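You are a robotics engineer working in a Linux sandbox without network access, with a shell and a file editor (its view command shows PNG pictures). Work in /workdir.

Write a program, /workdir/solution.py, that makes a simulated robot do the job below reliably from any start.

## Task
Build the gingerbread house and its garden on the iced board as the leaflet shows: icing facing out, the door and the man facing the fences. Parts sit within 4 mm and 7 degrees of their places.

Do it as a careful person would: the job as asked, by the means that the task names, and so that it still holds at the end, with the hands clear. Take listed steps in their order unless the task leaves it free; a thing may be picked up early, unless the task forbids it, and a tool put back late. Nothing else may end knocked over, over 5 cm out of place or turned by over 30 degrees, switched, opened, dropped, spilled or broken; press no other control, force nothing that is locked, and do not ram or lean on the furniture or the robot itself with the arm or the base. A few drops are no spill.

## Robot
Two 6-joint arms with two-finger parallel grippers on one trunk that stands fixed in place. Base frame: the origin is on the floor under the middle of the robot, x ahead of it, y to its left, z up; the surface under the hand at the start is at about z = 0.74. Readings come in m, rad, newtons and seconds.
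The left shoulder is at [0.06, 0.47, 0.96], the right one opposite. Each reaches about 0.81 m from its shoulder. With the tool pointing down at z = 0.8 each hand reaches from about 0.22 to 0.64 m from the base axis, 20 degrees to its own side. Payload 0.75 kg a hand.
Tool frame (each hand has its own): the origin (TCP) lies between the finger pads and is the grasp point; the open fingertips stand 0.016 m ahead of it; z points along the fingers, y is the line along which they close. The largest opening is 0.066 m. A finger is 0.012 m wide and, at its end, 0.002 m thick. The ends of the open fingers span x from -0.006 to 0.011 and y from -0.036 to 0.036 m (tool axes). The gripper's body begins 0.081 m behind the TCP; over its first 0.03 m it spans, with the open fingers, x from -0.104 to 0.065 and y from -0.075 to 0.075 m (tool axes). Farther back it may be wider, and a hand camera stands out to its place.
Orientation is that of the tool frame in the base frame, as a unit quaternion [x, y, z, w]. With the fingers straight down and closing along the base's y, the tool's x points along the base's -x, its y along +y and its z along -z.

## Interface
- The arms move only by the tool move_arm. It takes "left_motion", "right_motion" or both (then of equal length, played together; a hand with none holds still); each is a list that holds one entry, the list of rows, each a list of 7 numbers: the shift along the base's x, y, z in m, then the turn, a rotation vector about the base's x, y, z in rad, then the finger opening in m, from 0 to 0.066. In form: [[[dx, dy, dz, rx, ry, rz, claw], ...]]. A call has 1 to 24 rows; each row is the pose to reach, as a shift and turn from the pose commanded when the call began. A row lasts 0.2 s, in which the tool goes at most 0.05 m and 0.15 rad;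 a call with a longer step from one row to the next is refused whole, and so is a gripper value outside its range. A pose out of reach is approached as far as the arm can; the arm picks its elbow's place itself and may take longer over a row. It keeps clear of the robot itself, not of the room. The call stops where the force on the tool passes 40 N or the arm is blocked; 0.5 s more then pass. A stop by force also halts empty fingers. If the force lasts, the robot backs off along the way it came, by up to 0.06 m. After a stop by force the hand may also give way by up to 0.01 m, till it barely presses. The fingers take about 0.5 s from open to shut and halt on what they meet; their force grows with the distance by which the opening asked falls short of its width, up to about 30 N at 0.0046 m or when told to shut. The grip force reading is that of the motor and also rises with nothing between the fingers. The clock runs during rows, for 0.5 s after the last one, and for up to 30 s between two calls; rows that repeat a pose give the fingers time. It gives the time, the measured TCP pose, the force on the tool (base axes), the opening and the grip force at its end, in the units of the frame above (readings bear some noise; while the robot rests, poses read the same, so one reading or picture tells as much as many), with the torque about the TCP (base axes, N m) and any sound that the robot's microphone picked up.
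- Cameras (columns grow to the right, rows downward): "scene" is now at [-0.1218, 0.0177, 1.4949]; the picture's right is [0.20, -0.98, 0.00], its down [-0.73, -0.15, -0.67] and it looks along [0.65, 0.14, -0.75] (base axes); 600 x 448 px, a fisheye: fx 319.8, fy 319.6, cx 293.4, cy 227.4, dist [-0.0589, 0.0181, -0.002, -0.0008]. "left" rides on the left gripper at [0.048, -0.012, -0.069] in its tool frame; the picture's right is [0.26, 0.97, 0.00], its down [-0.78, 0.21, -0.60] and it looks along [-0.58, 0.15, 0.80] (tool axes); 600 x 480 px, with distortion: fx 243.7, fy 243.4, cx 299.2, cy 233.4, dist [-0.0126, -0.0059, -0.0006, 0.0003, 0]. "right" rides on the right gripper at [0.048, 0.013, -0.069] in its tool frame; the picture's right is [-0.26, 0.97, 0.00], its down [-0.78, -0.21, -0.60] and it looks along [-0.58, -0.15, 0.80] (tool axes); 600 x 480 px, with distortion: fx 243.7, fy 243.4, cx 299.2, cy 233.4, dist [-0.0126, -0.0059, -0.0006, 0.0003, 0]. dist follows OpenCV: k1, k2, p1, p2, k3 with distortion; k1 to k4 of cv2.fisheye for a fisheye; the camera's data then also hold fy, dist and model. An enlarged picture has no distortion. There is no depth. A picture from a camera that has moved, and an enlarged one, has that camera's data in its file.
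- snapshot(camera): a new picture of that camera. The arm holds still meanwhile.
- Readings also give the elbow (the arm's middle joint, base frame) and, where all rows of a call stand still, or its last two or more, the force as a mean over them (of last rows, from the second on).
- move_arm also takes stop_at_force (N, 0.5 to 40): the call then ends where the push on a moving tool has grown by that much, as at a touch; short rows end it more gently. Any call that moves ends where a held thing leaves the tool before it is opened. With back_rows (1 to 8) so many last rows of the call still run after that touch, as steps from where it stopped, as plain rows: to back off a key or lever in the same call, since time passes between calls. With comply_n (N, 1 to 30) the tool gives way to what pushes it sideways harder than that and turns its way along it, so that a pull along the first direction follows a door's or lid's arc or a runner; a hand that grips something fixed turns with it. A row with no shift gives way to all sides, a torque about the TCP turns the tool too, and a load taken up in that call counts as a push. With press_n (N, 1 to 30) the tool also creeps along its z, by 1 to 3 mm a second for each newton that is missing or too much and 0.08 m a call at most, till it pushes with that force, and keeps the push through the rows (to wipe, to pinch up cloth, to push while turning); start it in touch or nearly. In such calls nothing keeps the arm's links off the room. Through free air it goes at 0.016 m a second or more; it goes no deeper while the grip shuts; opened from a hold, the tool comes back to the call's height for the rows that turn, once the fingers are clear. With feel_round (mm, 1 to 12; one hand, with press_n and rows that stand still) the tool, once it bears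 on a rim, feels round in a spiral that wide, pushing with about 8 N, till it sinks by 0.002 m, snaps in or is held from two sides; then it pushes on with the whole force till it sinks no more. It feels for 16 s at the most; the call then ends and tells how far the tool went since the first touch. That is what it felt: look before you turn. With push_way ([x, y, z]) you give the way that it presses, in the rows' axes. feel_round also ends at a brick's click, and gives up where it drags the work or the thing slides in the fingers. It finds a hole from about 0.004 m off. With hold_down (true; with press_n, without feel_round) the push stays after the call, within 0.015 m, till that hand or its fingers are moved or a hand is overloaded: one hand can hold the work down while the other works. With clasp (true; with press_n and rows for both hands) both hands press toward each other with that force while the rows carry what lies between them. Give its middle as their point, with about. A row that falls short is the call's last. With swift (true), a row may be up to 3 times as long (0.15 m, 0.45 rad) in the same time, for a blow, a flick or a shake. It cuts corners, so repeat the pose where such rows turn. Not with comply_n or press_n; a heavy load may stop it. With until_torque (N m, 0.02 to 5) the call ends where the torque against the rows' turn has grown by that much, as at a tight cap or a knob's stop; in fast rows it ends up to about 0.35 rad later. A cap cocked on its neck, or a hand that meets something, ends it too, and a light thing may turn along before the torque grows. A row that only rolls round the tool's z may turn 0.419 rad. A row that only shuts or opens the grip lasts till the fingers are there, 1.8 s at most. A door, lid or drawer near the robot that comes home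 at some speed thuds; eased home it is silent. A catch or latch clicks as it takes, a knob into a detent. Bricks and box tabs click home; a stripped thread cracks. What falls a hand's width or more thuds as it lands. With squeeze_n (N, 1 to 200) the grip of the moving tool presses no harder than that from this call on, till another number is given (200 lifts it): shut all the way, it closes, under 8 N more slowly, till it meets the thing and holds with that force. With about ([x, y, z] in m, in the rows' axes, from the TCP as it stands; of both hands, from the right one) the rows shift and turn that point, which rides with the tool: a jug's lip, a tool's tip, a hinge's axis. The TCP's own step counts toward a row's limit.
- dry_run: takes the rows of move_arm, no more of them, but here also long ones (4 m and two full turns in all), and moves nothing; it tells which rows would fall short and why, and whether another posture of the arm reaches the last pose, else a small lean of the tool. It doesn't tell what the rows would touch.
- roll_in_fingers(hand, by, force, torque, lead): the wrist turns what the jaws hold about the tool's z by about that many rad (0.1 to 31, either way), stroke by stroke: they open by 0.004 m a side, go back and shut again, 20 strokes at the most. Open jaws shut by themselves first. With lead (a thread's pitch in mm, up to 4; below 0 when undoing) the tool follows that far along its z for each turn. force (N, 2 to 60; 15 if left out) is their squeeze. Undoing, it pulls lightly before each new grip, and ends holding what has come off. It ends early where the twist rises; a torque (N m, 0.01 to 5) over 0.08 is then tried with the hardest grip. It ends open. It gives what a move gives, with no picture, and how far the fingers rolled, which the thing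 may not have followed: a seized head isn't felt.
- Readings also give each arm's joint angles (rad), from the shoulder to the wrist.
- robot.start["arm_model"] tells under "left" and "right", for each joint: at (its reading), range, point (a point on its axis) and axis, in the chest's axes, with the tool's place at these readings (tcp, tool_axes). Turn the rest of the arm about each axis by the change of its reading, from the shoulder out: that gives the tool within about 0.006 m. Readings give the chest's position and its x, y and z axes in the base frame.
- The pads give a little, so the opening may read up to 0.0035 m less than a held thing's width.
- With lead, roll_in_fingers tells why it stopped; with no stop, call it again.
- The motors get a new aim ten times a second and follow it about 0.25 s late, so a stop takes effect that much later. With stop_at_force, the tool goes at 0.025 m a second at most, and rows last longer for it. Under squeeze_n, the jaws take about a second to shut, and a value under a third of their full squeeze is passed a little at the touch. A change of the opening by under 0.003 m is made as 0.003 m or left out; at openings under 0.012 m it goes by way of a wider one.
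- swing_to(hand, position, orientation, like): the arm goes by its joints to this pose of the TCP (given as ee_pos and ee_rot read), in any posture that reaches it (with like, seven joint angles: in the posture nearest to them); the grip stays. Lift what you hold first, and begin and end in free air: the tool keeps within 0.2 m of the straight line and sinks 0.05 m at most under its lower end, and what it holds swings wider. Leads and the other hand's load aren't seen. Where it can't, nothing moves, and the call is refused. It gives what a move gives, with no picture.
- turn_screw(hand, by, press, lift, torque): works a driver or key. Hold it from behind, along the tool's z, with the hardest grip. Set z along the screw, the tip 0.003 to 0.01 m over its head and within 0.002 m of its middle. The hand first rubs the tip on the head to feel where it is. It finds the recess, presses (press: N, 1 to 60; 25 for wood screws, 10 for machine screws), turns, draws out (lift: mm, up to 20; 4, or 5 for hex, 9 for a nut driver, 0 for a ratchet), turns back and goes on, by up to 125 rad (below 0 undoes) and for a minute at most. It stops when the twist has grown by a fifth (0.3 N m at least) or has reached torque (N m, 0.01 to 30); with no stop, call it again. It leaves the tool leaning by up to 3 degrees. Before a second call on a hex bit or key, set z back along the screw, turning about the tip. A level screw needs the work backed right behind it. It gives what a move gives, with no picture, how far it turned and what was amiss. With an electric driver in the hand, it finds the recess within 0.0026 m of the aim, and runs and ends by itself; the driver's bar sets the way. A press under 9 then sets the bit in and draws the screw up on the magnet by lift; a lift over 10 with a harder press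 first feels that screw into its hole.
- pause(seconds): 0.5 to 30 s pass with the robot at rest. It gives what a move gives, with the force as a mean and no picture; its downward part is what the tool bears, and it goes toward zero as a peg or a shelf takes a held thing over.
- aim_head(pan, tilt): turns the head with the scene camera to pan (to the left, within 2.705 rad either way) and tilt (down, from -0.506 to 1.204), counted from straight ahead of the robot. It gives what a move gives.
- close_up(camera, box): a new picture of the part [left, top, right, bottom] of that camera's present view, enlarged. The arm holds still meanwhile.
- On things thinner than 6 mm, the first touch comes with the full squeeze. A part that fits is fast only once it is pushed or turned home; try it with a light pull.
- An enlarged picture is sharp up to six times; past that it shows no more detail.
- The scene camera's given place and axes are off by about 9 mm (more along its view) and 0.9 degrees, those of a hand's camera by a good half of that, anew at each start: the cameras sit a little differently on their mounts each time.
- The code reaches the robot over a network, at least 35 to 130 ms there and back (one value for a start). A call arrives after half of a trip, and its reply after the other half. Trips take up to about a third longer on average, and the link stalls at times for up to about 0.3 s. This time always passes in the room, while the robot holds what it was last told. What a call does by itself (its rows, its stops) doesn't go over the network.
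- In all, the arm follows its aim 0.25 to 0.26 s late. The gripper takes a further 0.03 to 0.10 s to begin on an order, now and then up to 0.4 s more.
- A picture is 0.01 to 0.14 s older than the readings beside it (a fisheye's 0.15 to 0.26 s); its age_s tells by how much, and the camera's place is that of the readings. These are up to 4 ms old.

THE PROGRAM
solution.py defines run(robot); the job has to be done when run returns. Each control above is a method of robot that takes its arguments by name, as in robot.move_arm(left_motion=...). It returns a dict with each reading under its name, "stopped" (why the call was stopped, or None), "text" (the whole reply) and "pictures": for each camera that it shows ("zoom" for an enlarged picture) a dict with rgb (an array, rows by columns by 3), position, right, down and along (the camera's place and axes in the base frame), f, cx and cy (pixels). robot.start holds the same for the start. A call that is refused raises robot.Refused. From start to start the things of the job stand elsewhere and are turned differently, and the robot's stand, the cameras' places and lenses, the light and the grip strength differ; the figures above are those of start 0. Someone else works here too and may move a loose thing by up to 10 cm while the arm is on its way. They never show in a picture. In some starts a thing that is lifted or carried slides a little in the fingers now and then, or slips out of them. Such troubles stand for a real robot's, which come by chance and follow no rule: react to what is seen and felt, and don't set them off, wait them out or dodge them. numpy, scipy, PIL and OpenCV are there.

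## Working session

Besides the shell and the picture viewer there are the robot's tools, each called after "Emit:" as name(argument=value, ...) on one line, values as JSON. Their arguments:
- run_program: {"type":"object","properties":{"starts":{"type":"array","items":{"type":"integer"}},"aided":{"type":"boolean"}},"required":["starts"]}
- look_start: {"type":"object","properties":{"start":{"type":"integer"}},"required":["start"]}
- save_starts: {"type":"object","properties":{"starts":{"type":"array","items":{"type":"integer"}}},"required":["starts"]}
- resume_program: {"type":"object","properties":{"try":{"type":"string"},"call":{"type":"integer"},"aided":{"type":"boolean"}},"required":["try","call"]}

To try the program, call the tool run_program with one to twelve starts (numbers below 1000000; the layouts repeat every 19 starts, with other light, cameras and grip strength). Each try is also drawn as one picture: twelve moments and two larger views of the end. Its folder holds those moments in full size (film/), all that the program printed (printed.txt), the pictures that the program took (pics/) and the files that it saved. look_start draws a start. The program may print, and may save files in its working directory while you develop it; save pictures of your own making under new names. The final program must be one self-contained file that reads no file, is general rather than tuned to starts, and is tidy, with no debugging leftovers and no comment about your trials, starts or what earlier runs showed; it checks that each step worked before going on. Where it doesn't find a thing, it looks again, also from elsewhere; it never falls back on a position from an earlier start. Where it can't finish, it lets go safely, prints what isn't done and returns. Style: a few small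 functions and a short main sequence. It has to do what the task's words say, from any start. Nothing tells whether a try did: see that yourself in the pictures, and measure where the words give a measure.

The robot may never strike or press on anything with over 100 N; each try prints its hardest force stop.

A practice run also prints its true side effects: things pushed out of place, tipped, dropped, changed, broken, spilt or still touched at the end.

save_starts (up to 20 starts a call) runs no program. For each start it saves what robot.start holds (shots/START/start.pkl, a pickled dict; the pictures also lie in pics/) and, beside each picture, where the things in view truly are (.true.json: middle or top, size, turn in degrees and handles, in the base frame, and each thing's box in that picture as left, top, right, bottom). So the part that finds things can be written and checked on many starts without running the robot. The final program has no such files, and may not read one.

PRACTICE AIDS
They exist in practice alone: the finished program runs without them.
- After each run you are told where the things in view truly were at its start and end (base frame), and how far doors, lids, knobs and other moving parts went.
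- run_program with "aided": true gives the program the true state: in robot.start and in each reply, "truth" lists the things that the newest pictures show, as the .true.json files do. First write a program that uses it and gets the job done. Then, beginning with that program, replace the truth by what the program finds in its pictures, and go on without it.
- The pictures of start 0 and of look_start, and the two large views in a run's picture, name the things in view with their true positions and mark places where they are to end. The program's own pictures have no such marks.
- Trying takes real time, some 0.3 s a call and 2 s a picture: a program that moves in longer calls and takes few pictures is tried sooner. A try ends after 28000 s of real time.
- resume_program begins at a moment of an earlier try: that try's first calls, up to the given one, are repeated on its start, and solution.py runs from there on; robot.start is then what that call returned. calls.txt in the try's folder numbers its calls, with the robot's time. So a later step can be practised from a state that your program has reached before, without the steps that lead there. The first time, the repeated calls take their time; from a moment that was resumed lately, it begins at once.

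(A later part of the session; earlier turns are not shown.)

```bash
cd /workdir; cat src/f_plan.py; cat src/b_shapes.py
```

```text
# ---------------------------------------------------------------- planning

BACK = at(z=-60)  # from a grip to where the open hand hovers before it
HAND_OVER, STOP_OVER = 5, 4  # what these cost, in the measure of strain
Grips = namedtuple('Grips', 'poses pinches gaps costs swaps')


def opening(pinch):
    return min(WIDE, round(pinch.width + abs(pinch.skew) / 2) + 9)


def pads(pinch):
    """Where a pinch's point lies in the tool's frame."""
    return at(finger_middle(TIP - pinch.depth), 0, TIP - pinch.depth)


def askew(pinch):
    """From the hand's pose square to a part to the one with the pinch's skew."""
    return pads(pinch) @ turn(0, pinch.skew * DEG) @ inv(pads(pinch))


def fits(kind, hands, gap):
    """Which of these poses of the open hand, with the ways to them, are clear of a part."""
    free = np.all([clearance(solid, hands, [(kind.core, HERE)], 9 * MM) > 8 * MM for solid in (*palm(1), palm(-1)[1])], 0)
    for back, need in (0, 1), (15, 1), (35, 1), (60, 10):
        free &= clearance(fingers(gap), hands @ at(z=-back), [(kind.core, HERE)], 11 * MM) > need * MM
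    return free


@functools.cache
def grips_of(kind):
    """The hand's poses on a part, with their pinches, openings and costs, and the cost of a hand-over between any two."""
    poses, pinches, spins = [], [], turn(1, np.arange(0, 360, 7.5 if kind.round else 15) * DEG)
    for pinch in kind.pinches:
        frames = [pose(np.array(pinch.point) * MM, axes(np.cross(pinch.axis, Y if pinch.axis[1] ** 2 < 0.4 else X), s * pinch.axis))
                  for s in ((1,) if kind.round else (1, -1))]
        hands = np.vstack([T @ spins @ inv(pads(pinch)) for T in frames])
        poses.append(hands[fits(kind, hands, opening(pinch))])
        pinches += [pinch] * len(poses[-1])
    poses = np.vstack(poses)
    swaps = np.min([swap_costs(kind, S @ poses, poses) for S in kind.turns], 0)
    return Grips(poses, pinches, np.array([*map(opening, pinches)]), np.array([pinch.cost for pinch in pinches]), swaps)


def swap_costs(kind, given, taken):
    """The cost of a hand-over between any two of these poses of the hands, judged by a few balls along each hand.
    On a lollipop's head the fingers of both hands pass between each other."""
    tips = [(x, y, z, r) for x, z, r in ((3, 10, 7), (2, -6, 12)) for y in ((-15, 15) if kind in LOLLIES else (0,))]
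    balls = np.array([*tips, (0, 0, -30, 20), (0, 0, -58, 26), (0, 0, -110, 60), (50, 0, -88, 22), (-85, 0, -118, 42)]) * MM
    a, b = (apply(poses, balls[:, :3]) for poses in (given, taken))
    room = functools.reduce(np.minimum, (cdist(a[:, i], b[:, j]) - balls[i, 3] - balls[j, 3]
                                         for i, j in itertools.product(range(len(balls)), repeat=2)))
    return np.where(room > 5 * MM, HAND_OVER + 2 * np.clip(1 - room / (20 * MM), 0, 1), np.inf)


def room_of(arm, q, gap, obstacles, within, load=None):
    """How near the arm comes to the obstacles at each of these joint angles; its bulky parts need 6 mm more."""
    (claws, hands), *bulk = arm.bodies(q, gap)
    room = clearance(claws, hands, obstacles, within)
    if load:
        room = clearance(load.kind.core, hands @ load.local, obstacles, within, room)
    for solid, poses in bulk[:3]:
        room = clearance(solid, poses, obstacles, within + 6 * MM, room + 6 * MM) - 6 * MM
    return room


def stance_costs(arm, way, gaps, obstacles):
    """The cost of gripping or letting go at each of the hand's poses way[0], with the hover behind it and the way from it.
    One that may brush past something is a last resort."""
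    hands = way[0]
    stops = [hands, hands @ BACK, way[-1], hands @ at(z=-25), *way[1:-1]]
    q = arm.solve(np.array(stops))
    costs = np.where(np.abs(q - q[0]).max((0, 2)) < 1.2, strain(q).max(0), np.inf)
    for T in arm.tried:  # what has failed once is less likely to work
        costs += 3 * ((norm(hands[:, :3, 3] - T[:3, 3]) < 25 * MM) & (norm(hands[:, :3, :3] - T[:3, :3]).max(1) < 0.45))
    for gap in np.unique(gaps):
        worst = np.full(len(hands), np.inf)
        for k, need in enumerate([1, 6, 4] + [1] * (len(stops) - 3)):
            live = np.flatnonzero((gaps == gap) & np.isfinite(costs) & (worst > -1.5))
            worst[live] = np.minimum(worst[live], room_of(arm, q[k, live], gap, obstacles, (need + 7) * MM) / MM - need)
        costs += np.where(worst > -1.5, 3 * np.clip(1 - worst / 7, 0, 1) ** 2 + 25 * (worst < 0), np.inf)
    return costs


def grip_costs(world, part, way, arm, poses, gaps):
    """For each grip (columns) and each of the part's turns (rows): the cost of an arm's using it along the part's way."""
    hands = way[:, None, None] @ part.kind.turns[:, None] @ poses
    costs = stance_costs(arm, hands.reshape(len(way), -1, 4, 4), np.tile(gaps, hands.shape[1]), world.obstacles(part))
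    return costs.reshape(hands.shape[1:3])


def bearers(world, place):
    """The gables, if the place hangs on them."""
    on_house = place.kind in (SIDE, ROOF, CANDY) and abs(place.local[1, 3] - 35 * MM) < MM
    return [part for part in world.carried_by(world.board) if part.kind in GABLES] if on_house else []


def footing(world, place):
    """The frame in which a place is given: the board's, but a place between the gables follows them as they lean."""
    gables, shift = bearers(world, place), 0
    if len(gables) == 2 and place.kind is not CANDY:
        height = 60 * MM if place.kind is SIDE else 90 * MM
        shift = np.clip(np.mean([apply(part.local, height * Z)[1] for part in gables]) - 35 * MM, -2.5 * MM, 2.5 * MM)
    return world.board.T @ pose(shift * Y)


def way_in(world, place):
    """All poses that the part, as it is held, would have on the hand's way to and at a place."""
    return footing(world, place) @ (place.way if place.lean is HERE else np.insert(place.way, 1, place.local @ place.lean, axis=0))


def free_places(world, part):
    """Places where a part can be put down for a while: the board's front yard for a roof, and spots on the table."""
    yard = clearance(ROOF.core, (world.board.T @ YARD.local)[None], world.obstacles(part, world.board), 0.01)
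    yield [YARD] if part.kind is ROOF and yard > 4 * MM else []
    reach = part.kind.core.radius
    spots = np.array([pose(spot) for spot in table_spots(world.table, 0.03, 0.7 * reach + 0.05)])
    disc = Solid([(lathe(0, 0, [(reach / MM, 2), (reach / MM, 30)], 12), CLOTH)])
    spots = spots[clearance(disc, spots, world.obstacles(part)[1:], 0.02) > 10 * MM]
    ease = [np.abs(norm(spots[:, :2, 3] - arm.shoulder[:2, 3]) - 0.42) for arm in world.arms]
    best = {cost.argmin() for cost in (*ease, np.maximum(*ease))} if len(spots) else ()
    for rest in part.kind.rests:
        yield [straight(part.kind, inv(world.board.T) @ spots[k] @ S @ rest, 5) for k in best for S in SPINS[:12:3]]


def costs_to_go(world, part, goals, stops):
    """For each arm and grip: what it costs to get the part from there to one of the goals. Also the stops, each
    with the cost of going on from it."""
    def stances(place):
        way = way_in(world, place)
        return np.array([grip_costs(world, part, way, arm, grips.poses, grips.gaps).min(0) for arm in world.arms])

    grips = grips_of(part.kind)
    final, between = np.min([stances(goal) + goal.cost for goal in goals], 0), [stances(stop) for stop in stops]
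    value = final + grips.costs
    for _ in range(2):
        stops = [stop._replace(cost=STOP_OVER + (costs + value).min()) for stop, costs in zip(stops, between)]
        handed = (grips.swaps + value[::-1, None]).min(2)
        value = grips.costs + np.min([final, handed, *(costs + stop.cost for costs, stop in zip(between, stops))], 0)
    return value, stops


def meeting(world, part, giver, grip):
    """The giver's joint angles for handing the part to the other arm in this grip, and that hand's pose on it; or None."""
    taker, grips = giver.other, grips_of(part.kind)
    given, best = inv(part.local), (np.inf, None)
    obstacles = world.obstacles(part)
    own, others = ([fingers(pinch.width), fingers(opening(pinch)), arm.lens, arm.palm]
                   for arm, pinch in ((giver, giver.pinch), (taker, grips.pinches[grip])))
    for taken in part.kind.turns[::len(part.kind.turns) // 25 + 1] @ grips.poses[grip]:
        hands = np.array([part.local @ taken @ at(z=-back) for back in (0, 20, 40, 60)])
        if any(clearance(solid, hands, [(solid, HERE) for solid in own], 0.01).min() < 3 * MM for solid in others):
            continue
        across = given[:3, 2] - taken[:3, 2]
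        frame = pose(part.kind.core.centre, axes(across, given[:3, 2] + taken[:3, 2] + 0.1 * given[:3, 0]))
        poses = np.array([pose((x, y, z), axes(-giver.side * Y + tilt * X, X)) @ R @ inv(frame) for R in SPINS[::2]
                          for x in (0.33, 0.41) for y in (-0.06, 0, 0.06) for z in (0.93, 0.98, 1.04) for tilt in (0, 0.4, -0.4)])
        q = [arm.solve(poses @ T) for arm, T in ((giver, given), (giver, given @ BACK), (taker, taken), (taker, taken @ BACK))]
        costs = sum(map(strain, q)) + 12 * (poses @ frame)[:, 2, 3] + 0.3 * np.abs(q[0] - giver.q) @ LEVERS
        costs[~(np.maximum(np.abs(q[0] - q[1]), np.abs(q[2] - q[3])).max(1) < 1)] = np.inf
        for k in np.argsort(costs)[:60]:
            if costs[k] < best[0] and all(room_of(arm, angles[k, None], 30, obstacles, 0.03, part if angles is q[0] else None) > 0.025
                                          for arm, angles in zip((giver, giver, taker, taker), q)):
                best = costs[k], (q[0][k], taken)
    return best[1]


def route(world, arm, goal):
    """Joint angles by which an arm gets to the goal. It keeps the clearer of all things, the farther it is from both ends."""
    obstacles, ends = world.obstacles(arm.load, arms=[arm.other]), np.array([arm.q, goal])
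    gap = arm.gap if arm.load else max(arm.gap, arm.claw)
    spare = room_of(arm, ends, gap, obstacles, 0.03, arm.load)

    def free(q):
        need = (np.minimum(0.7 * spare, spare - MM) + growth * np.abs(q[:, None] - ends) @ LEVERS).min(1).clip(max=0.022)
        return room_of(arm, q, gap, obstacles, 0.025, arm.load) >= need

    chance, hands = np.random.default_rng(0), arm.true_chain(ends)[-1]
    nodes = [arm.home, *arm.solve(hands @ BACK), *arm.solve(at(z=60) @ hands), *arm.solve(at(z=120) @ hands)]
    nodes += [end + (0, -up, out * up, 0, 0, 0) for end in (*ends, ends.mean(0)) for up in (0.1, 0.2, 0.35, 0.6) for out in (0, 0.7)]
    for count, growth in (0, 0.1), (15, 0.1), (0, 0.04), (100, 0.015):
        nodes += [chance.normal(end, (0.3, 0.3, 0.3, 0.3, 0.3, 0.2)) - (0, 0.2, 0, 0, 0, 0) for end in (*ends, ends.mean(0)) for _ in range(count)]
        q = np.array([node for node in nodes if np.isfinite(strain(node))])
        q = np.vstack([ends, q[free(q)]])
        lengths, passed = np.abs(q[:, None] - q) @ LEVERS + 0.1, set()
        for _ in range(150):
            before, path = dijkstra(lengths, indices=1, return_predecessors=True)[1], [0]
            while path[-1] >= 0:
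                path.append(before[path[-1]])
            if len(path) == 2:
                break
            for a, b in itertools.pairwise(path[:-1]):
                if (a, b) not in passed and not free(np.linspace(q[a], q[b], int(lengths[a, b] / 0.02))).all():
                    lengths[a, b] = lengths[b, a] = np.inf
                    break
                passed.add((a, b))
            else:
                return q[path[1:-1]]
    raise Trouble(f'no way for the {arm.name} arm')


def travel(world, arm, goal):
    if np.abs(goal - arm.q) @ LEVERS > 0.004:
        for q in route(world, arm, goal):
            arm.sweep(q)


def park(world, *arms):
    for arm in arms:
        if np.abs(arm.q - arm.home).max() > 0.1:
            travel(world, arm, arm.home)


def viewpoints(world, arm, target, distance, room, slopes=(45, 62, 80)):
    """Joint angles from which an arm's camera sees a point past the fingertips, the easiest first."""
    sights = [turn(2, heading) @ turn(1, (90 + slope) * DEG) @ S for heading in np.arange(0, 360, 30) * DEG
              for slope in slopes for S in SPINS[::4]]
    hands = pose(target) @ np.array(sights) @ at(z=-distance / MM) @ turn(0, -18 * DEG) @ inv(arm.camera.local)
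    q = arm.solve(hands[(hands @ inv(WRIST))[:, 0, 3] > 0.08])
    q = q[strain(q) < 1.5]
    q = q[room_of(arm, q, WIDE, world.obstacles(arm.load, arms=[arm.other]), room + MM, arm.load) > room]
    return q[np.argsort(strain(q) + 0.3 * np.abs(q - arm.q) @ LEVERS)]


# ---------------------------------------------------------------- the kit (mm; x to the right, y to the back, z up)

WALL, CLOTH, PLATE, ICING = (170, 165, 155), (88, 113, 136), (200, 203, 205), (236, 228, 214)
BISCUIT, WOOD, WAFER, COCOA = (178, 104, 55), (205, 165, 108), (200, 170, 100), (80, 45, 25)
RED, YELLOW, GREEN, BLUE = (180, 36, 42), (215, 168, 30), (45, 130, 48), (45, 95, 180)
PINK, PAPER, DARK, BLACK = (238, 175, 190), (205, 203, 197), (45, 32, 30), (42, 42, 42)
SPINS = turn(2, np.arange(0, 360, 15) * DEG)
LYING = turn(0, -90 * DEG)

# Where a part can be gripped: the point between the pads, the line along which they close, the width there,
# how far the fingertips reach past the point, how much worse this grip is than the best, by how many degrees
# the hand comes askew (the part squares up with the pads as it is lifted), and the force, which mustn't dent it.
Pinch = namedtuple('Pinch', 'point axis width depth cost skew squeeze', defaults=(0, 5))


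class Kind:
    """body: its pieces; icing: pieces that only show; turns: the turns that leave it the same; rests: how a part
    can be laid down. A thing without pinches is steady: it always stands level on the table."""

    def __init__(self, name, body, icing=(), pinches=(), turns=HERE[None], rests=(LYING, HERE)):
        self.name, self.pinches, self.turns, self.steady = name, pinches, turns, not pinches
        self.core, self.look = Solid(body), Solid([*body, *icing])
        self.round = len(turns) >= len(SPINS)
        self.rests = [pose([*-apply(T, self.core.centre)[:2], -apply(T, self.core.corners)[:, 2].min()]) @ T for T in rests]


def socket(x, y, half_x, base, colour, floor, half_y=4, wall=5.5, height=12.4):
    """A slot: four walls that are chamfered inside at the top, and its floor."""
    profile = (0.5, 0), (0.5, height - 2.4), (3, height), (0.5 + wall, height), (0.5 + wall, 0)
    corners = (1, 1), (1, -1), (-1, -1), (-1, 1), (1, 1)
    walls = [[(x + i * (half_x + out), y + j * (half_y + out), base + z) for out, z in profile for i, j in pair]
             for pair in itertools.pairwise(corners)]
    bottom = box(x - half_x - 0.5, x + half_x + 0.5, y - half_y - 0.5, y + half_y + 0.5, base - 1, base + 0.5)
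    return [(points, colour) for points in walls] + [(bottom, floor)]


def sweet(x, y, z, r, colour):
    return lathe(x, y, [(0.8 * r, z), (r, z + 0.2 * r), (0.75 * r, z + 0.42 * r), (0.3 * r, z + 0.56 * r)], 12), colour


def stud(x, z, r, colour):
    """A sweet on a part's front."""
    return sweet(x, z, 4.1, r, colour)[0][:, [0, 2, 1]] * (1, -1, 1), colour


def piping(path, r=1.3, colour=ICING):
    """A line of icing on a part's front."""
    section = (1, 0), (1, 0.5), (0.45, 1.1), (-0.45, 1.1), (-1, 0.5), (-1, 0)
    lines = [(a, b, unit(b - a)[::-1] * (r, -r)) for a, b in itertools.pairwise(np.array(path, float))]
    return [([(p[0] + s * n[0], -4 - h * r, p[1] + s * n[1]) for p in (a, b) for s, h in section], colour)
            for a, b, n in lines]


def by_faces(middle, points):
    """Pinches across a flat part's faces; they are the better, the nearer they lie over its middle."""
    return [Pinch((side * x, 0, z), Y, 8, 7, 0.02 * x + 0.01 * abs(z - middle))
            for x, z in points for side in ((1, -1) if x else (1,))]


def by_edges(x, z, axis, width, cost):
    return [Pinch((x, 0, z), axis, width, depth, cost + extra) for depth, extra in ((7, 0), (2, 1))]


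def iced_board():
    def bevelled(x, y0, y1, z0, z1, bevel):
        return np.vstack([box(-x, x, y0, y1, z0, z1 - bevel), box(bevel - x, x - bevel, y0 + bevel, y1 - bevel, z0, z1)])

    body = [(bevelled(149.8, -111.8, 111.8, 0, 11.8, 1.2), PLATE), (bevelled(46.5, -6.5, 76.5, 11.8, 26.6, 2.5), ICING)]
    body += socket(0, 35, 55, 12, ICING, DARK, 50, 7, 14.5) + socket(0, -58, 14, 12, ICING, DARK)
    for side in 1, -1:
        body += socket(side * 115, 60, 9, 12, ICING, DARK) + socket(side * 50, -94, 28, 12, ICING, DARK)
        body += [(lathe(side * 112, -40, [(13.6, 11.8), (7.9, 30.7)]), GREEN)]
    icing = [(s * ribbon + (0, 0, 5.2), RED) for s in (1, -1) for ribbon in (box(149.9, 150.7, -108, 108, -4, 4), box(-146, 146, 111.9, 112.7, -4, 4))]
    icing += [sweet(x, y, 11.8, 4.1, colour) for x, y, colour in
              ((-6, -78, RED), (5, -86, GREEN), (-5, -95, YELLOW), (5, -104, BLUE), (4, -40, PINK))]
    return Kind('iced board', body, icing)


def stand(name, half_x, half_y, slots, more=()):
    sockets = [piece for kind, x, y in slots for piece in socket(x, y, half_width(kind), 10, WOOD, (110, 80, 50))]
    return Kind(name, [(box(-half_x, half_x, -half_y, half_y, 0, 10), WOOD), *sockets, *more])


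def half_width(kind):
    """Half the width of a flat part's foot."""
    return kind.core.corners[kind.core.corners[:, 2] < MM, 0].max() / MM


def gable(name, icing):
    down, out = unit([1, -1]), unit([1, 1])
    foot = np.array([0, APEX]) + PEG * down
    peg = slab([foot + s * w * down + h * out for w, h in ((6.4, -1), (6.4, 8), (4.8, 11.7)) for s in (1, -1)])
    body = [slab([*both_sides([(55, 0), (55, APEX - 55)]), (0, APEX)]), *mirrored(peg)]
    border = piping([(-50.3, 18.2), (-50.3, 64.4), (0, 113.7), (50.3, 64.4), (50.3, 18.2)])
    pinches = by_faces(75, [(0, 104), (0, 78), (26, 78), (42, 54), (42, 28), (0, 12), (30, 12)])
    pinches += [Pinch((s * (foot[0] + h), 0, foot[1] + h), unit([s, 0, -1]), 13, depth, cost, squeeze=10)
                for s in (1, -1) for h, depth, cost in ((3.5, 7, 15.5), (3.5, 2.5, 15), (5, 2.5, 15.5))]
    return Kind(name, [(points, BISCUIT) for points in body], border + icing, pinches)


def door_gable():
    icing = [(slab([(15.2, 17.6), *arc(0, 48.5, 15.2, 0, 180, 8), (-15.2, 17.6)], -4.6, -3.9), RED)]
    icing += piping([(16.2, 18.2), *arc(0, 48.5, 16.2, 0, 180, 8), (-16.2, 18.2)]) + piping(arc(0, 86.8, 8, n=10), 1.8, GREEN)
    icing += [stud(x, 29 + 14.1 * k, 3.9, colour) for x in (33, -33) for k, colour in enumerate((YELLOW, GREEN, PINK))]
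    return gable('door gable', icing)


def window_gable():
    icing = piping(arc(0, 58.6, 18)) + piping([(-18, 58.6), (18, 58.6)], 1.1) + piping([(0, 40.6), (0, 76.6)], 1.1)
    return gable('window gable', icing + [stud(0, 58.6, 3.6, YELLOW)] + [stud(x, 27, 3.9, BLUE) for x in (-30, -10, 10, 30)])


def side_wall():
    icing = [(box(x - 11, x + 11, -4.3, -3.9, 23, 47), YELLOW) for x in (-19, 19)]
    for x, k in itertools.product((-19, 19), (-1, 0, 1)):
        icing += piping([(x - 11, 35 + 12 * k), (x + 11, 35 + 12 * k)], 1) + piping([(x + 11 * k, 23), (x + 11 * k, 47)], 1)
    pinches = by_faces(45, [(0, 50), (0, 34), (10, 56), (21, 56), (31, 55), (31, 28), (0, 12)])
    pinches += [pinch for x in (0, 25, -25) for pinch in by_edges(x, 31.5, Z, 63, 5 + abs(x) / 8)]
    return Kind('side wall', [(box(-41, 41, -4, 4, 0, 63), BISCUIT)], icing, pinches)


def tree():
    tiers = [(23.9, 18), (11.2, 40.3)], [(18.6, 40.3), (7.5, 60.7)], [(12.7, 60.7), (0.8, 85)]
    body = [(slab(both_sides(outline)), BISCUIT) for outline in ([(9, 0), (9, 18)], *tiers)]
    icing = [(slab(both_sides([(max(x - 1.1, 0.1), min(z, 83)) for x, z in tier]), -4.4, 4.4), GREEN) for tier in tiers]
    icing += [stud(x, z, 2.3, colour) for x, z, colour in ((-1, 65, RED), (5, 46, PINK), (-7, 29, YELLOW), (11, 24, RED))]
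    pinches = by_faces(48, [(0, 64), (0, 47), (0, 28), (10, 25), (0, 10)]) + by_edges(0, 9, X, 18, 3) + by_edges(0, 41, X, 36, 5)
    return Kind('tree', body, icing, pinches)


def man():
    outlines = (both_sides([(14, 0), (14, 8.5), (11, 35)]), arc(0, 58.3, 10.7)[1:],
                both_sides([(21.8, 35), (23, 44.7), (11, 46.8), (4, 48.8)]))
    icing = [stud(0, 24.8 + 8.1 * k, 2.5, colour) for k, colour in enumerate((RED, GREEN, RED))]
    icing += [stud(x, 60.6, 1.6, ICING) for x in (-4, 4)] + piping(arc(0, 57.3, 5.5, 205, 335, 3), 1)
    pinches = by_faces(45, [(0, 58), (0, 41), (14, 40), (0, 16)])
    pinches += by_edges(0, 58.3, X, 21, 0.8) + by_edges(0, 41, X, 46, 1.2) + by_edges(0, 24, X, 24, 2)
    return Kind('man', [(slab(outline), BISCUIT) for outline in outlines], icing, pinches)


def fence():
    body = [box(-28, 28, -4, 4, 0, 30.2), *(slab([(x - 7, 30.2), (x + 7, 30.2), (x, 42)]) for x in (-21, -7, 7, 21))]
    icing = [(box(-26.4, 26.4, -4.2, 4.2, z - 1.9, z + 1.9), COCOA) for z in (19.4, 28.7)]
    pinches = by_faces(25, [(0, 25), (7, 27), (19, 26), (0, 10)]) + by_edges(0, 21, X, 56, 2)
    return Kind('fence', [(points, WAFER) for points in body], icing, pinches, SPINS[::12])


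def roof():
    plate = mirrored(box(7.8, 47.5, -66, 66, 0, 8)) + [box(-7.8, 7.8, *y, 0, 8) for y in ((-66, -51), (-41, 41), (51, 66))]
    body = [(points, BISCUIT) for points in plate] + [(lathe(0, 0, [(10.9, 8), (10.9, 25.5), (9, 27.5)]), PINK)]
    icing = [sweet(s * 31, s * (2.5 - k) * 20.6, 8, 3.5, (YELLOW, GREEN, RED)[k % 3]) for s in (1, -1) for k in range(6)]
    pinches = [Pinch((0, 0, 20), T[:3, 0], 22, 7, 0) for T in SPINS[:12]]
    pinches += [Pinch((x, y, 4), Z, 8, 6, 4) for x, y in ((36, 0), (24, 57), (-24, 57))]
    return Kind('roof', body, icing, pinches, SPINS[::12], [HERE])


def lollipop(name, colour):
    head = lathe(0, 0, [(r, BALL + z) for r, z in arc(0, 0, 11.4, -80, 80, 8)], 16)
    body = [(head, colour), (lathe(0, 0, [(12.3, 61.2), (12.3, 65.6)], 16), colour),
            (lathe(0, 0, [(1.1, 0), (2.2, 1.8), (2.2, 63)], 12), ICING)]
    pinches = [Pinch((0, 0, BALL), rot(Y * slant * DEG) @ X, 24, 5, abs(slant) / 25) for slant in range(-54, 55, 18)]
    return Kind(name, body, (), pinches, SPINS, [turn(0, 81 * DEG)])


def candy_stick():
    pinches = [Pinch((0, 0, z), X, 13, 3.5, 0.03 * z) for z in (0, 22, 45)]
    body = [(lathe(0, 0, [(6.5, -63), (6.5, 63)]), (215, 208, 200))]
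    return Kind('candy stick', body, (), pinches, np.vstack([SPINS, SPINS @ turn(0, np.pi)]), [LYING])


def candy_rest():
    blocks = [p for y in (-45, 45) for p in mirrored(slab([(0, 0), (16, 0), (16, 13), (6.6, 13), (0, 10)], y - 4, y + 4))]
    return Kind('candy rest', [(points, WOOD) for points in (box(-16, 16, -51.4, 51.4, 0, 4), *blocks)])


def leaflet():
    sheet = apply(turn(0, -LEAN * DEG), box(-210, 210, 0, 2, 0, 303))
    return Kind('leaflet', [(sheet, PAPER)])


APEX, PEG, BALL, LEAN = 120.8, 48, 63.4, 29
GABLES = DOOR, WINDOW = door_gable(), window_gable()
SIDE, ROOF, CANDY, TREE, MAN, FENCE = side_wall(), roof(), candy_stick(), tree(), man(), fence()
LOLLIES = RED_LOLLY, YELLOW_LOLLY = lollipop('red lollipop', RED), lollipop('yellow lollipop', YELLOW)
WALL_SLOTS = (SIDE, 0, -105), (SIDE, 0, -35), (DOOR, 0, 35), (WINDOW, 0, 105)
TRIM_SLOTS = (FENCE, -42, -85), (FENCE, 42, -85), (MAN, 0, 0), (TREE, -42, 85), (TREE, 42, 85)
HOLDERS = [(lathe(x, 0, [(8.9, 10), (8.9, 26.4)]), WOOD) for x in (-64, 64)]
BOARD, LEAFLET = iced_board(), leaflet()

# The things that hold parts at first, with their parts.
STANDS = {
    stand('wall stand', 66, 125, WALL_SLOTS): [(kind, at(x, y, 10.5)) for kind, x, y in WALL_SLOTS],
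    stand('trimmings stand', 88, 110, TRIM_SLOTS, HOLDERS): [(kind, at(x, y, 10.5)) for kind, x, y in TRIM_SLOTS],
    candy_rest(): [(CANDY, at(z=18.5) @ LYING)],
}
LOOSE = ROOF, ROOF, *LOLLIES

# A part's place on the board, and the way into it: the poses through which it comes, from the one in which it is
# let go back to the first. One that is let go leaning has a cost, and a lean: about where the hand would have it,
# if it still held it after pushing it upright.
Place = namedtuple('Place', 'kind local way lean cost', defaults=(HERE, 0))


def straight(kind, local, depth, way=Z):
    """A place that a part enters by a straight way, `depth` mm of it in touch."""
    return Place(kind, local, np.array([at(*way * height) @ local for height in (0, depth + 3, depth + 28)]))


def slot(kind, x, y, yaw=0):
    return straight(kind, at(x, y, 12.5, yaw), 14)


def between_gables(side):
    """A wall comes in from the side, askew. Its leading end is brought against one gable; then the other end fits."""
    local = at(side * 51, 35, 12.5, side * 90)
    return Place(SIDE, local, local @ [HERE, at(z=18), at(2.5, 0, 34), at(2.5, -8, 35, 8), at(-4, -8, 35, 8), at(-4, -25, 43, 8)])


def on_pegs(side):
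    local = at(0, 35, 12.5 + APEX) @ turn(1, side * 45 * DEG) @ at(side * PEG)
    return straight(ROOF, local, 12, local[:3, 2])


def in_gumdrop(kind, side):
    return straight(kind, at(side * 112, -40, 13), 18)


def leanings(place):
    """The ways to fill a place. A wall that the hand can't reach upright is set into its groove leaning outward
    or inward; the opened fingers then push it upright, and it slides home."""
    yield place
    for angle in (6, 11, 16) if place.kind is SIDE else (4, -4, 8, -8, 12, -12) if place.kind in GABLES else ():
        rise, tilt, height = 0.62 * abs(angle), turn(0, angle * DEG), 49 if place.kind is SIDE else 84
        way = np.array([place.way[0] @ at(z=rise), *place.way[1:]]) @ tilt
        lean = at(0, 3.5 * np.sign(angle), height + rise) @ tilt @ at(z=-height)
        yield place._replace(way=way, lean=lean, cost=1 + abs(angle) * height / 270)


STEPS = [
    [slot(WINDOW, 0, 81, 180), slot(DOOR, 0, -11)],
    [between_gables(-1), between_gables(1)],
    [on_pegs(1), on_pegs(-1)],
    [straight(CANDY, at(0, 35, 12.5 + APEX + 8) @ LYING, 6)],
    [slot(TREE, -115, 60), slot(TREE, 115, 60), in_gumdrop(RED_LOLLY, -1), in_gumdrop(YELLOW_LOLLY, 1)],
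    [slot(MAN, 0, -58), slot(FENCE, -50, -94), slot(FENCE, 50, -94)],
]
PLACES = list(itertools.chain(*STEPS))
YARD = straight(ROOF, at(0, -81, 24.4, 90), 5)  # a roof can lie on the empty front sockets


# ---------------------------------------------------------------- the robot's shape (mm)

TIP = 16.4


def finger_middle(z):
    """The tool's x of the fingers' middle line at the tool's z."""
    return 3.6 + 0.104 * (z - TIP)


@functools.cache
def fingers(gap, sections=2):
    stations = (TIP, 4.8, -0.6, 2.6), (-33.5, 19.3, 5.2, 25.4), (-48, 23.5, 6.2, 27), (-60, 24, 7.9, 27)
    rings = [[(finger_middle(z) + s * half, gap / 2 + y, z) for y in faces for s in (1, -1)] for z, half, *faces in stations]
    return Solid([(np.vstack(part) * (1, side, 1), BLACK) for part in (rings[:2], rings[1:])[:sections] for side in (1, -1)])


def palm(side):
    pieces = (box(-22, 22, -76, 76, -104, -75), box(-20, 20, -45, 45, -76, -60), box(-40, 24, -45, 45, -140, -104),
              box(-118, -40, -24, 24, -142, -93), box(-38, 38, -42, 42, -215, -140))
    camera = box(20, 66, -12 * side - 10, -12 * side + 10, -104, -72)
    return Solid([(points, BLACK) for points in pieces]), Solid([(camera, BLACK)])


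FOREARM = Solid([(box(-38, 38, -44, 44, -30, 310), BLACK)])
UPPER_ARM = Solid([(np.vstack([box(-40, 40, -50, 50, 0, 300), box(40, 95, -50, 50, 260, 335)]), BLACK)])
TRUNK = Solid([(points, BLACK) for points in (box(-200, 180, -620, 620, 700, 837),
                                              *(lathe(60, y, [(100, 835), (65, 1000)], 8) for y in (-470, 470)))])
```

```bash
cd /workdir; cat src/d_arm.py; cat src/e_world.py
```

```text
# ---------------------------------------------------------------- what the robot believes

class Belief:
    """A Kalman filter over the errors of all frames."""

    def __init__(self):
        self.frames, self.P = [], np.zeros((0, 0))

    def between(self, camera, thing):
        """How the errors twist a thing as the camera sees it, and that twist's covariance."""
        H = adjoint(inv(thing.T)) @ (thing.jacobian() - camera.jacobian())
        return H, H @ self.P @ H.T

    def update(self, H, information, pull, final):
        gain = self.P @ H.T @ inv(np.eye(6) + information @ H @ self.P @ H.T)
        for frame in self.frames:
            frame.correct(gain[frame.index] @ pull)
        if final:
            self.P = self.P - gain @ information @ H @ self.P
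            self.P = (self.P + self.P.T) / 2


class Frame:
    """A pose that is estimated in its parent's frame. doubt is the covariance of its error, a twist in its own
    axes; slack is that of what may happen to it unseen, and leeway what the pictures since the last move leave of that."""

    def __init__(self, belief, parent=None, local=HERE, doubt=0, kind=None):
        self.belief, self.kind, self.index = belief, kind, slice(len(belief.P), len(belief.P) + 6)
        belief.frames.append(self)
        belief.P = np.pad(belief.P, (0, 6))
        self.put(parent, local, doubt)
        self.known = kind is None

    def put(self, parent, local, doubt, slack=np.zeros((6, 6))):
        self.parent, self.local, self.slack, self.leeway, self.known = parent, local, slack, slack, True
        self.belief.P[self.index] = self.belief.P[:, self.index] = 0
        self.belief.P[self.index, self.index] = doubt

    @property
    def T(self):
        return self.parent.T @ self.local if self.parent else self.local

    def twists(self):
        return adjoint(self.T)

    def jacobian(self):
        J = self.parent.jacobian() if self.parent else np.zeros((6, len(self.belief.P)))
        J[:, self.index] = self.twists()
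        return J

    def correct(self, change):
        self.local = self.local @ nudge(change)

    def fade(self, keep, doubt):
        """Forgets a part of the error that was found, which is new each time."""
        P = self.belief.P
        P[self.index] *= keep
        P[:, self.index] *= keep
        P[self.index, self.index] += (1 - keep ** 2) * doubt
        self.local = nudge(keep * twist_of(self.local))


# ---------------------------------------------------------------- the arms

AXES = 2, 1, 1, 2, 1, 2
LINKS = at(), at(), at(60, 0, 300), at(z=300), at(), at()
WRIST = at(z=199.7)
MASSES = ((0.79, 1, at(20, 0, 200)), (0.32, 2, at(z=105)), (0.41, 2, at(z=250)), (0.115, 4, at(z=47)), (0.75, 5, at(-12, 0, 100)))
LOWER, UPPER = np.array([-3, -1.7, 0.5, -2.6, 0.25, -2.95]), np.array([3, 1.2, 2.8, 2.6, 2.1, 2.95])
LEVERS = np.array([0.7, 0.7, 0.5, 0.25, 0.25, 0.15])  # about how far each joint moves the hand, a radian
PLAY = np.array([0.13, 0.24, 0.15, 0.08, 0.13, 0.12]) * DEG  # how far friction lets an unloaded joint trail its aim
DROOP = np.array([0, 0.146, 0.126, 0.65, 0.32, 0.66]) * DEG  # how far each joint yields, a newton metre
WOBBLE = spread(0.8, 0.45, at(z=-150))  # the part of the hand's error that changes with the posture
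WIDE, FORK = 66, 24  # the fingers' openings for looking and for pushing


def camera_pose(picture):
    return pose(picture['position'], axes(picture['along'], picture['down']))


def strain(q):
    """How near joint angles are to their limits; infinite beyond them."""
    room = np.minimum(q - LOWER, UPPER - q)
    return np.where((room > 0).all(-1), 2 * (np.clip(1 - room / 0.5, 0, 1) ** 2).sum(-1), np.inf)


class Arm(Frame):
    """The tool's frame as the joint angles q give it; its errors are those of the joints' readings."""

    def __init__(self, robot, belief, name, side):
        base = Frame(belief, None, HERE, spread(3, (0.3, 0.3, 0.4), at(450, 0, 800)))
        super().__init__(belief, base, HERE, np.diag(np.array([1.5, 0.7, 0.7, 3, 2, 4]) * DEG) ** 2)
        self.robot, self.name, self.side, self.offsets, self.way = robot, name, side, np.zeros(6), np.zeros(6)
        self.shoulder, self.signs = at(60, 470 * side, 960), np.array([-side, 1, 1, -side, 1, -side])
        self.note(robot.start)
        self.hand = Frame(belief, self, HERE, WOBBLE)
        self.camera = Frame(belief, self.hand, inv(self.local) @ camera_pose(robot.start['pictures'][name]), spread((3.5, 3.5, 5.5), 0.5))
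        self.camera.name, self.camera.gains = name, [np.ones(3)]
        self.palm, self.lens = palm(side)
        self.aim, self.claw = self.rest(self.q)[0], min(self.gap, WIDE)
        self.other, self.load, self.pinch, self.tried = None, None, None, []
        self.home = self.angles(pose((0.22, 0.62 * side, 1.08), axes(-Z, Y)))

    def chain(self, q):
        """The frames of the six joints and of the tool."""
        frames = [self.shoulder]
        for k in range(6):
            frames.append(frames[-1] @ LINKS[k] @ turn(AXES[k], self.signs[k] * q[..., k]))
        return frames[1:] + [frames[-1] @ WRIST]

    def angles(self, T):
        """The joint angles that put the tool at T; not numbers where it is out of reach."""
        x, y, z = np.moveaxis((inv(self.shoulder) @ T @ inv(WRIST))[..., :3, 3], -1, 0)
        upper, fore, kink = np.hypot(0.06, 0.3), 0.3, np.arctan2(0.06, 0.3)
        cosine = (x * x + y * y + z * z - upper ** 2 - fore ** 2) / (2 * upper * fore)
        bend, heading = np.arccos(np.where(np.abs(cosine) <= 1, cosine, np.nan)), np.arctan2(y, x)
        lean = np.arctan2(np.hypot(x, y), z) - np.arctan2(fore * np.sin(bend), upper + fore * np.cos(bend))
        M = turn(1, -lean - bend) @ turn(2, -heading) @ T
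        return self.signs * np.stack([heading, lean - kink, bend + kink, np.arctan2(M[..., 1, 2], M[..., 0, 2]),
                                      np.arccos(M[..., 2, 2].clip(-1, 1)), np.arctan2(M[..., 2, 1], -M[..., 2, 0])], -1)

    def solve(self, T):
        """The readings of the joints with which the hand is truly at T."""
        return self.angles(inv(self.parent.T) @ T @ inv(self.hand.local)) - self.offsets

    def true_chain(self, q):
        return [self.parent.T @ T for T in self.chain(q + self.offsets)]

    def pivots(self, frames):
        """A point on each joint's axis, and that axis."""
        return np.array([T[:3, 3] for T in frames[:6]]), np.array([s * T[:3, k] for T, k, s in zip(frames, AXES, self.signs)])

    def twists(self):
        points, ways = self.pivots(self.true_chain(self.q))
        return np.vstack([np.cross(points, ways).T, ways.T])

    def correct(self, change):
        self.offsets = self.offsets + change
        self.local = self.chain(self.q + self.offsets)[-1]

    def rest(self, q):
        """The aim with which their weight alone would leave the joints at q, and how far friction lets them trail it."""
        frames = self.chain(q)
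        points, ways = self.pivots(frames)
        droop = DROOP * sum((np.cross((frames[k] @ centre)[:3, 3] - points, -9.81 * mass * Z) * ways).sum(1) * (np.arange(6) <= k)
                            for mass, k, centre in MASSES)
        return q - droop, PLAY + 0.5 * np.abs(droop)

    def bodies(self, q, gap):
        """The arm's solids with their poses at these joint angles; the fingers come first."""
        frames = self.true_chain(q)
        hand = frames[6] @ self.hand.local
        return [(fingers(round(gap)), hand), (self.lens, hand), (self.palm, hand), (FOREARM, frames[2]), (UPPER_ARM, frames[1])]

    def note(self, reply):
        read = pose(reply[self.name + '_ee_pos'], Rotation.from_quat(reply[self.name + '_ee_rot']).as_matrix())
        joints = np.delete(reply[self.name + '_joint angles'], 2)
        q = self.angles(read)
        self.q, self.gap = q if np.abs(q - joints).max() < 0.05 else joints, reply[self.name + '_finger_gap'] / MM
        self.correct(0)

    def play(self, aims, touching, **options):
        """Sends rows that aim at these joint angles. In free air, where the joints stop tells what they truly aim at."""
        before, start = self.q, self.chain(self.aim)[-1]
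        rows = [[*map(float, step_between(start, T)), float(self.claw * MM)] for T in self.chain(aims)[-1]]
        reply = self.robot.move_arm(**{self.name + '_motion': [rows]}, **options)
        self.note(reply)
        self.other.note(reply)
        (free, play), moved, self.aim = self.rest(self.q), self.q - before, aims[-1]
        for frame in self.belief.frames:
            frame.leeway = frame.slack
        self.hand.fade(np.exp(-(np.abs(moved) @ LEVERS / 0.4) ** 2), WOBBLE)
        if reply['stopped'] or 'out of reach' in reply['text']:
            self.aim = free
            raise Trouble(f'the {self.name} arm stopped: {reply["stopped"] or "out of reach"}')
        if not touching:
            seen = np.where(np.abs(moved) > 1 * DEG, free + play * np.sign(self.way), np.clip(self.aim, free - play, free + play))
            self.aim = self.aim + 0.3 * np.clip(seen - self.aim, -0.7 * DEG, 0.7 * DEG)

    def drive(self, path, pause, touching=False):
        """Goes through these joint angles, one a row, aiming past them by what friction and weight take away.
        The first rows only take up the joints' play."""
        steps, aims = np.diff([self.q, *path], axis=0), []
        for q, step in zip([self.q] * pause + list(path), [steps[0]] * pause + list(steps)):
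            free, play = self.rest(q)
            self.way = np.where(np.abs(step) * LEVERS * len(path) > 0.25 * MM, np.sign(step), self.way)
            aims.append(free + play * self.way)
        for chunk in np.array_split(aims, (len(aims) + 23) // 24):
            self.play(chunk, touching or len(aims) > 24)

    def sweep(self, goal):
        """Moves by the joints, slowing down toward the end."""
        path = np.linspace(self.q, goal, 200)
        tool = self.chain(path)[-1]
        rows = np.cumsum([max(norm(s[:3]) / 0.034, norm(s[3:]) / 0.11) for s in map(step_between, tool, tool[1:])])
        n = int(rows[-1] + 0.8) + 1
        shares = np.cumsum([*[1] * (n - 1), 0.3])
        self.drive(path[1:][np.searchsorted(rows, shares / shares[-1] * rows[-1]).clip(max=198)], 1)

    def glide(self, T, pace, touching=False, sway=np.zeros((2, 3))):
        """Moves the hand in a straight line, by `pace` mm a row. On its way it circles on the two half-axes of `sway`."""
        start = self.hand.T
        step = step_between(start, T)
        n = int(max(norm(step[:3]), 0.2 * norm(step[3:])) / (pace * MM)) + 1
        path = self.solve(np.array([pose(min(1, k / 2, (n - k) / 2) * np.array([np.cos(k), np.sin(k)]) @ sway) @ blend(start, T, k / n)
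                                    for k in range(1, n + 1)]))
        if not np.abs(np.diff([self.q, *path], axis=0)).max() < 0.5 or path[:, 2].min() < 0.4:
            raise Trouble(f'the {self.name} arm can\'t reach')
        self.drive(path, 2, touching)

    def settle(self, T, frame, within, tries=3):
        """Glides to T through free air, and corrects till the hand misses it by no more than `within`:
        mm along the axes of the frame, and degrees."""
        def miss():
            error = twist_of(inv(frame) @ self.hand.T @ inv(T) @ frame)
            return np.abs(np.r_[error[:3] / MM, norm(error[3:]) / DEG] / within).max()

        for _ in range(tries):
            if miss() > 1:
                self.glide(T, 6)
        if miss() > 3:
            raise Trouble(f'something holds the {self.name} hand back')

    def grip(self, gap, squeeze=5):
        self.claw = gap
        self.play(self.aim[None], True, squeeze_n=squeeze)


# ---------------------------------------------------------------- looking and finding

GROUND = Solid([(box(100, 1300, -1100, 1100, 700, TABLE / MM - 1), CLOTH)])
WINDOW_SIZE = spread(5, 6)  # how far off a pose may be that was found by its colours


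class World:
    def __init__(self, robot):
        self.robot, self.belief, self.table = robot, Belief(), GROUND
        self.arms = Arm(robot, self.belief, 'left', 1), Arm(robot, self.belief, 'right', -1)
        self.arms[1].other, self.arms[0].other = self.arms
        self.scene = Frame(self.belief)
        self.scene.name, self.scene.gains, self.lenses = 'scene', [np.ones(3)], robot.start['pictures']
        self.things, self.misses, self.jams = [], Counter(), 0
        self.board, self.leaflet = self.add(BOARD), self.add(LEAFLET)
        self.stands = [self.add(kind) for kind in STANDS]
        for stand in self.stands:
            for kind, local in STANDS[stand.kind]:
                lay(self.add(kind), stand, local, 0.4)
        self.loose = [self.add(kind) for kind in LOOSE]

    def add(self, kind):
        self.things.append(Frame(self.belief, kind=kind))
        return self.things[-1]

    def present(self):
        """The things whose places are known."""
        return [thing for thing in self.things if thing.known and (thing.parent is None or thing.parent.known)]

    def carried_by(self, thing):
        return [other for other in self.things if other.parent is thing and other.known]

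    def holder(self, part):
        return next((arm for arm in self.arms if arm.load is part), None)

    def obstacles(self, *but, arms=()):
        things = [(thing.kind.core, thing.T) for thing in self.present() if thing not in but]
        return [(GROUND, HERE), (TRUNK, HERE), *things, *(body for arm in arms for body in arm.bodies(arm.q, arm.gap))]

    def stage(self, view):
        """Tells a view where its camera and all things are believed to be."""
        view.T, view.solids = view.camera.T, {thing: (thing.kind.look, thing.T) for thing in self.present()}
        view.solids.update(table=(self.table, HERE), trunk=(TRUNK, HERE))
        for arm, q, gap in view.postures:
            bodies = arm.bodies(q, gap)
            view.solids.update({(arm, k): body for k, body in enumerate(bodies[:1] if view.camera is arm.camera else bodies)})
            view.solids[arm.hand] = fingers(round(gap), 1), bodies[0][1]

    def picture(self, camera, points, margin=0.0):
        """A view that is enlarged on these points and `margin` metres around them."""
        lens = self.lenses[camera.name]
        size, p = np.array(lens['rgb'].shape[1::-1]), apply(inv(camera.T), points)
        angle = np.arctan2(norm(p[:, :2]), p[:, 2]).clip(max=1.25)
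        radius = angle * (1 + lens['dist'][0] * angle ** 2) if lens.get('model') == 'fisheye' else np.tan(angle)
        pixels = unit(p[:, :2]) * radius[:, None] * lens['f'] + (lens['cx'], lens['cy'])
        rim = 6 + margin * lens['f'] / norm(p).mean()
        low, high = (pixels.min(0) - rim).clip(0, size), (pixels.max(0) + rim).clip(0, size)
        half = ((high - low) / 2).clip(max(45, (high - low).max() / 4, 0.11 * lens['f'] / norm(p).mean()), size / 2)
        middle = ((low + high) / 2).clip(half, size - half)
        reply = self.robot.close_up(camera=camera.name, box=[int(v) for v in (*(middle - half), *(middle + half))])
        view = View(reply['pictures']['zoom'], camera, self.arms)
        self.stage(view)
        view.balance()
        return view


def corners(*things):
    return np.vstack([apply(thing.T, thing.kind.core.corners) for thing in things])


def middle_of(thing):
    return apply(thing.T, thing.kind.core.centre)


def on_foot(kind, local):
    return kind not in (ROOF, CANDY) and local[2, 2] > 0.9


def upright(thing, T):
    """The frame at the middle of a thing at T that has the base's axes, as seen from the thing."""
    return pose(thing.kind.core.corners.mean(0), T[:3, :3].T)


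def lay(part, support, local, doubt):
    """Notes that a part now rests on a support. One that stands in a slot can hardly shift, but can come to lean."""
    middle = upright(part, support.T @ local)
    leaning = spread(0.7, 0.8, middle) + spread((0, 0, 0.8), (5, 5 if part.kind.round else 2.5, 0))
    part.put(support, local, spread(doubt, 1.5 * doubt, middle), leaning if on_foot(part.kind, local) else spread(2.5, 3.2, middle))


def evidence(doubt, information, pull):
    """How well a prior of this covariance explains a measurement, as a logarithm."""
    mix = np.eye(6) + information @ doubt
    return (pull @ doubt @ np.linalg.solve(mix, pull) - np.linalg.slogdet(mix)[1]) / 2


def search_room(world, view, thing, window=None, leeway=1):
    """The covariance of the twist over which a thing is sought in a view."""
    prior = world.belief.between(view.camera, thing)[1] + leeway * thing.leeway + spread(0.3, 0.2)
    return prior if window is None else inv(inv(prior) + inv(window))


def soften(view, thing, match):
    """The information and the pull of a match, less what the model's own faults and missed marks take from them."""
    centre = view.solids[thing][0].centre
    sight = apply(inv(thing.T), view.T[:3, 3]) - centre
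    bias = spread((0.05, 0.05, 0.15 * norm(sight) / max(match.size, 1) / MM), 0.1, pose(centre, axes(sight, (0.3, 0.9, 0.1))))
    if thing.kind and thing.kind.round:
        bias += spread(0, (0, 0, 1000))
    keep = min(1, match.share / 0.75) ** 4 * inv(np.eye(6) + match.information @ bias)
    return keep @ match.information, keep @ match.pull


def measure(world, view, thing, window=None):
    """Matches a thing to a view and learns from it. Tells whether it is there, or None if it can't show.
    It counts as moved only where enough of it shows and that matches clearly better."""
    def moved(match):
        news = soften(view, thing, match)
        return evidence(doubt + thing.leeway, *news) > evidence(doubt, *news) + 2

    for last in False, True:
        world.stage(view)
        H, doubt = world.belief.between(view.camera, thing)
        rivals = [fit(view, thing, thing.T, room := search_room(world, view, thing, window))]
        if moved(rivals[0]):
            rivals.append(fit(view, thing, thing.T, search_room(world, view, thing, window, 0)))
        may_lean = thing.parent is world.board and on_foot(thing.kind, thing.local) and room[3, 3] > (4 * DEG) ** 2
        if may_lean and rivals[0].count >= 60 and max(rival.share for rival in rivals) < 0.7:
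            leaning = (fit(view, thing, thing.T, room, turn(0, angle * DEG)) for angle in (-8, 8))
            rivals += [rival for rival in leaning if rival.share > 0.75]
        match = max(rivals, key=lambda rival: rival.share - (0.04 if rival.count >= 60 else 1) * moved(rival))
        if match.count < 30 or match.share < 0.5:
            return None if match.count < 60 else False
        if moved(match):
            world.belief.P[thing.index, thing.index] += thing.leeway
        centre = view.solids[thing][0].centre
        last = last or (norm(apply(nudge(match.twist), centre) - centre) < 3 * MM and norm(match.twist[3:]) < 2 * DEG)
        information, pull = soften(view, thing, match)
        world.belief.update(H, information, pull, last)
        if last:
            thing.leeway = 0.05 * thing.slack + np.linalg.solve(np.eye(6) + thing.leeway @ information, thing.leeway)
            return True


def look(world, camera, *things, around=()):
    """Takes a picture of the last of these things and measures them all. Tells of each whether it is there."""
    doubt = world.belief.between(camera, things[-1])[1]
    margin = 12 * MM + 2 * np.sqrt(np.trace(doubt[:3, :3]))
    view = world.picture(camera, np.vstack([corners(things[-1]), *around]), margin)
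    return [measure(world, view, thing) for thing in things]


def try_poses(world, view, thing, poses, put):
    """Puts a thing at the one of these poses that matches the view best; tells whether it is there."""
    def share(T):
        put(thing, T)
        world.stage(view)
        return fit(view, thing, thing.T, search_room(world, view, thing, WINDOW_SIZE)).share

    put(thing, max(poses, key=share) if len(poses) > 1 else poses[0])
    return bool(measure(world, view, thing, WINDOW_SIZE))


def put_loose(thing, T):
    doubt = ((80, 80, 0.3), (0.1, 0.1, 20)) if thing.kind.steady else (6, 8)
    thing.put(None, T, spread(*doubt, upright(thing, T)), spread((3, 3, 0), (0, 0, 3), upright(thing, T)))


def seek(world, wide, thing, tries=3):
    """Seeks a steady thing, with what it carries, in a wide view and in close-ups of the likeliest spots."""
    group = [(thing.kind.look, HERE), *((part.kind.look, part.local) for part in world.carried_by(thing))]
    thing.known = False
    world.stage(wide)
    search = Search(wide, group, 2)
    for spot in itertools.islice(search.spots(world.table), tries):
        view = world.picture(wide.camera, spot[None], 1.5 * search.radius)
        poses = Search(view, group, 3).poses(spot)
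        thing.known = bool(poses) and try_poses(world, view, thing, poses, put_loose)
        if thing.known:
            return True
    return False


def support_for(views, part, T):
    """How much of its edges' length speaks for a part's being at T."""
    for view in views:
        view.solids[part] = part.kind.look, T
    matches = [fit(view, part, T, spread(4, 6, upright(part, T))) for view in views]
    return sum((match.share - 0.6) * match.length for match in matches)


def overview(world):
    """A view of the whole table from the head; the table's outline is taken from it."""
    view = world.picture(world.scene, np.array([(0.22, y, TABLE) for y in (-0.72, 0, 0.72)] + [(0.85, 0, 1.1)]))
    pixels = view.grid(2)
    ground, seen = view.ground(pixels), view.read(pixels, 1.5) * view.gain
    middle = seen[(np.abs(ground[..., :2] - (0.55, 0)) < (0.25, 0.55)).all(-1)]
    blueness = np.log((middle[:, 2] + 20) / (middle[:, 0] + 20))
    view.gain = np.median(middle[blueness > np.quantile(blueness, 0.6)], 0) / CLOTH
    world.scene.gains = [view.gain] * 9
    cloth = (alike(seen / view.gain, CLOTH) > 0.6) & (tint(seen / view.gain)[2] > 250)
    _, labels, sizes, _ = cv2.connectedComponentsWithStats(cv2.erode(cloth.astype(np.uint8), np.ones((3, 3))))
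    top = ground[np.isin(labels, np.flatnonzero(sizes[:, 4] > 0.1 * sizes[1:, 4].max())[1:]), :2] / MM
    top[top[:, 0] < 245, 0] = 185  # the trunk hides the strip next to it
    outline = cv2.approxPolyDP(cv2.convexHull(top.astype(np.float32)), 8, True)[:, 0]
    world.table = Solid([([(x, y, TABLE / MM - z) for x, y in outline for z in (0, 25)], CLOTH)])
    return view
```

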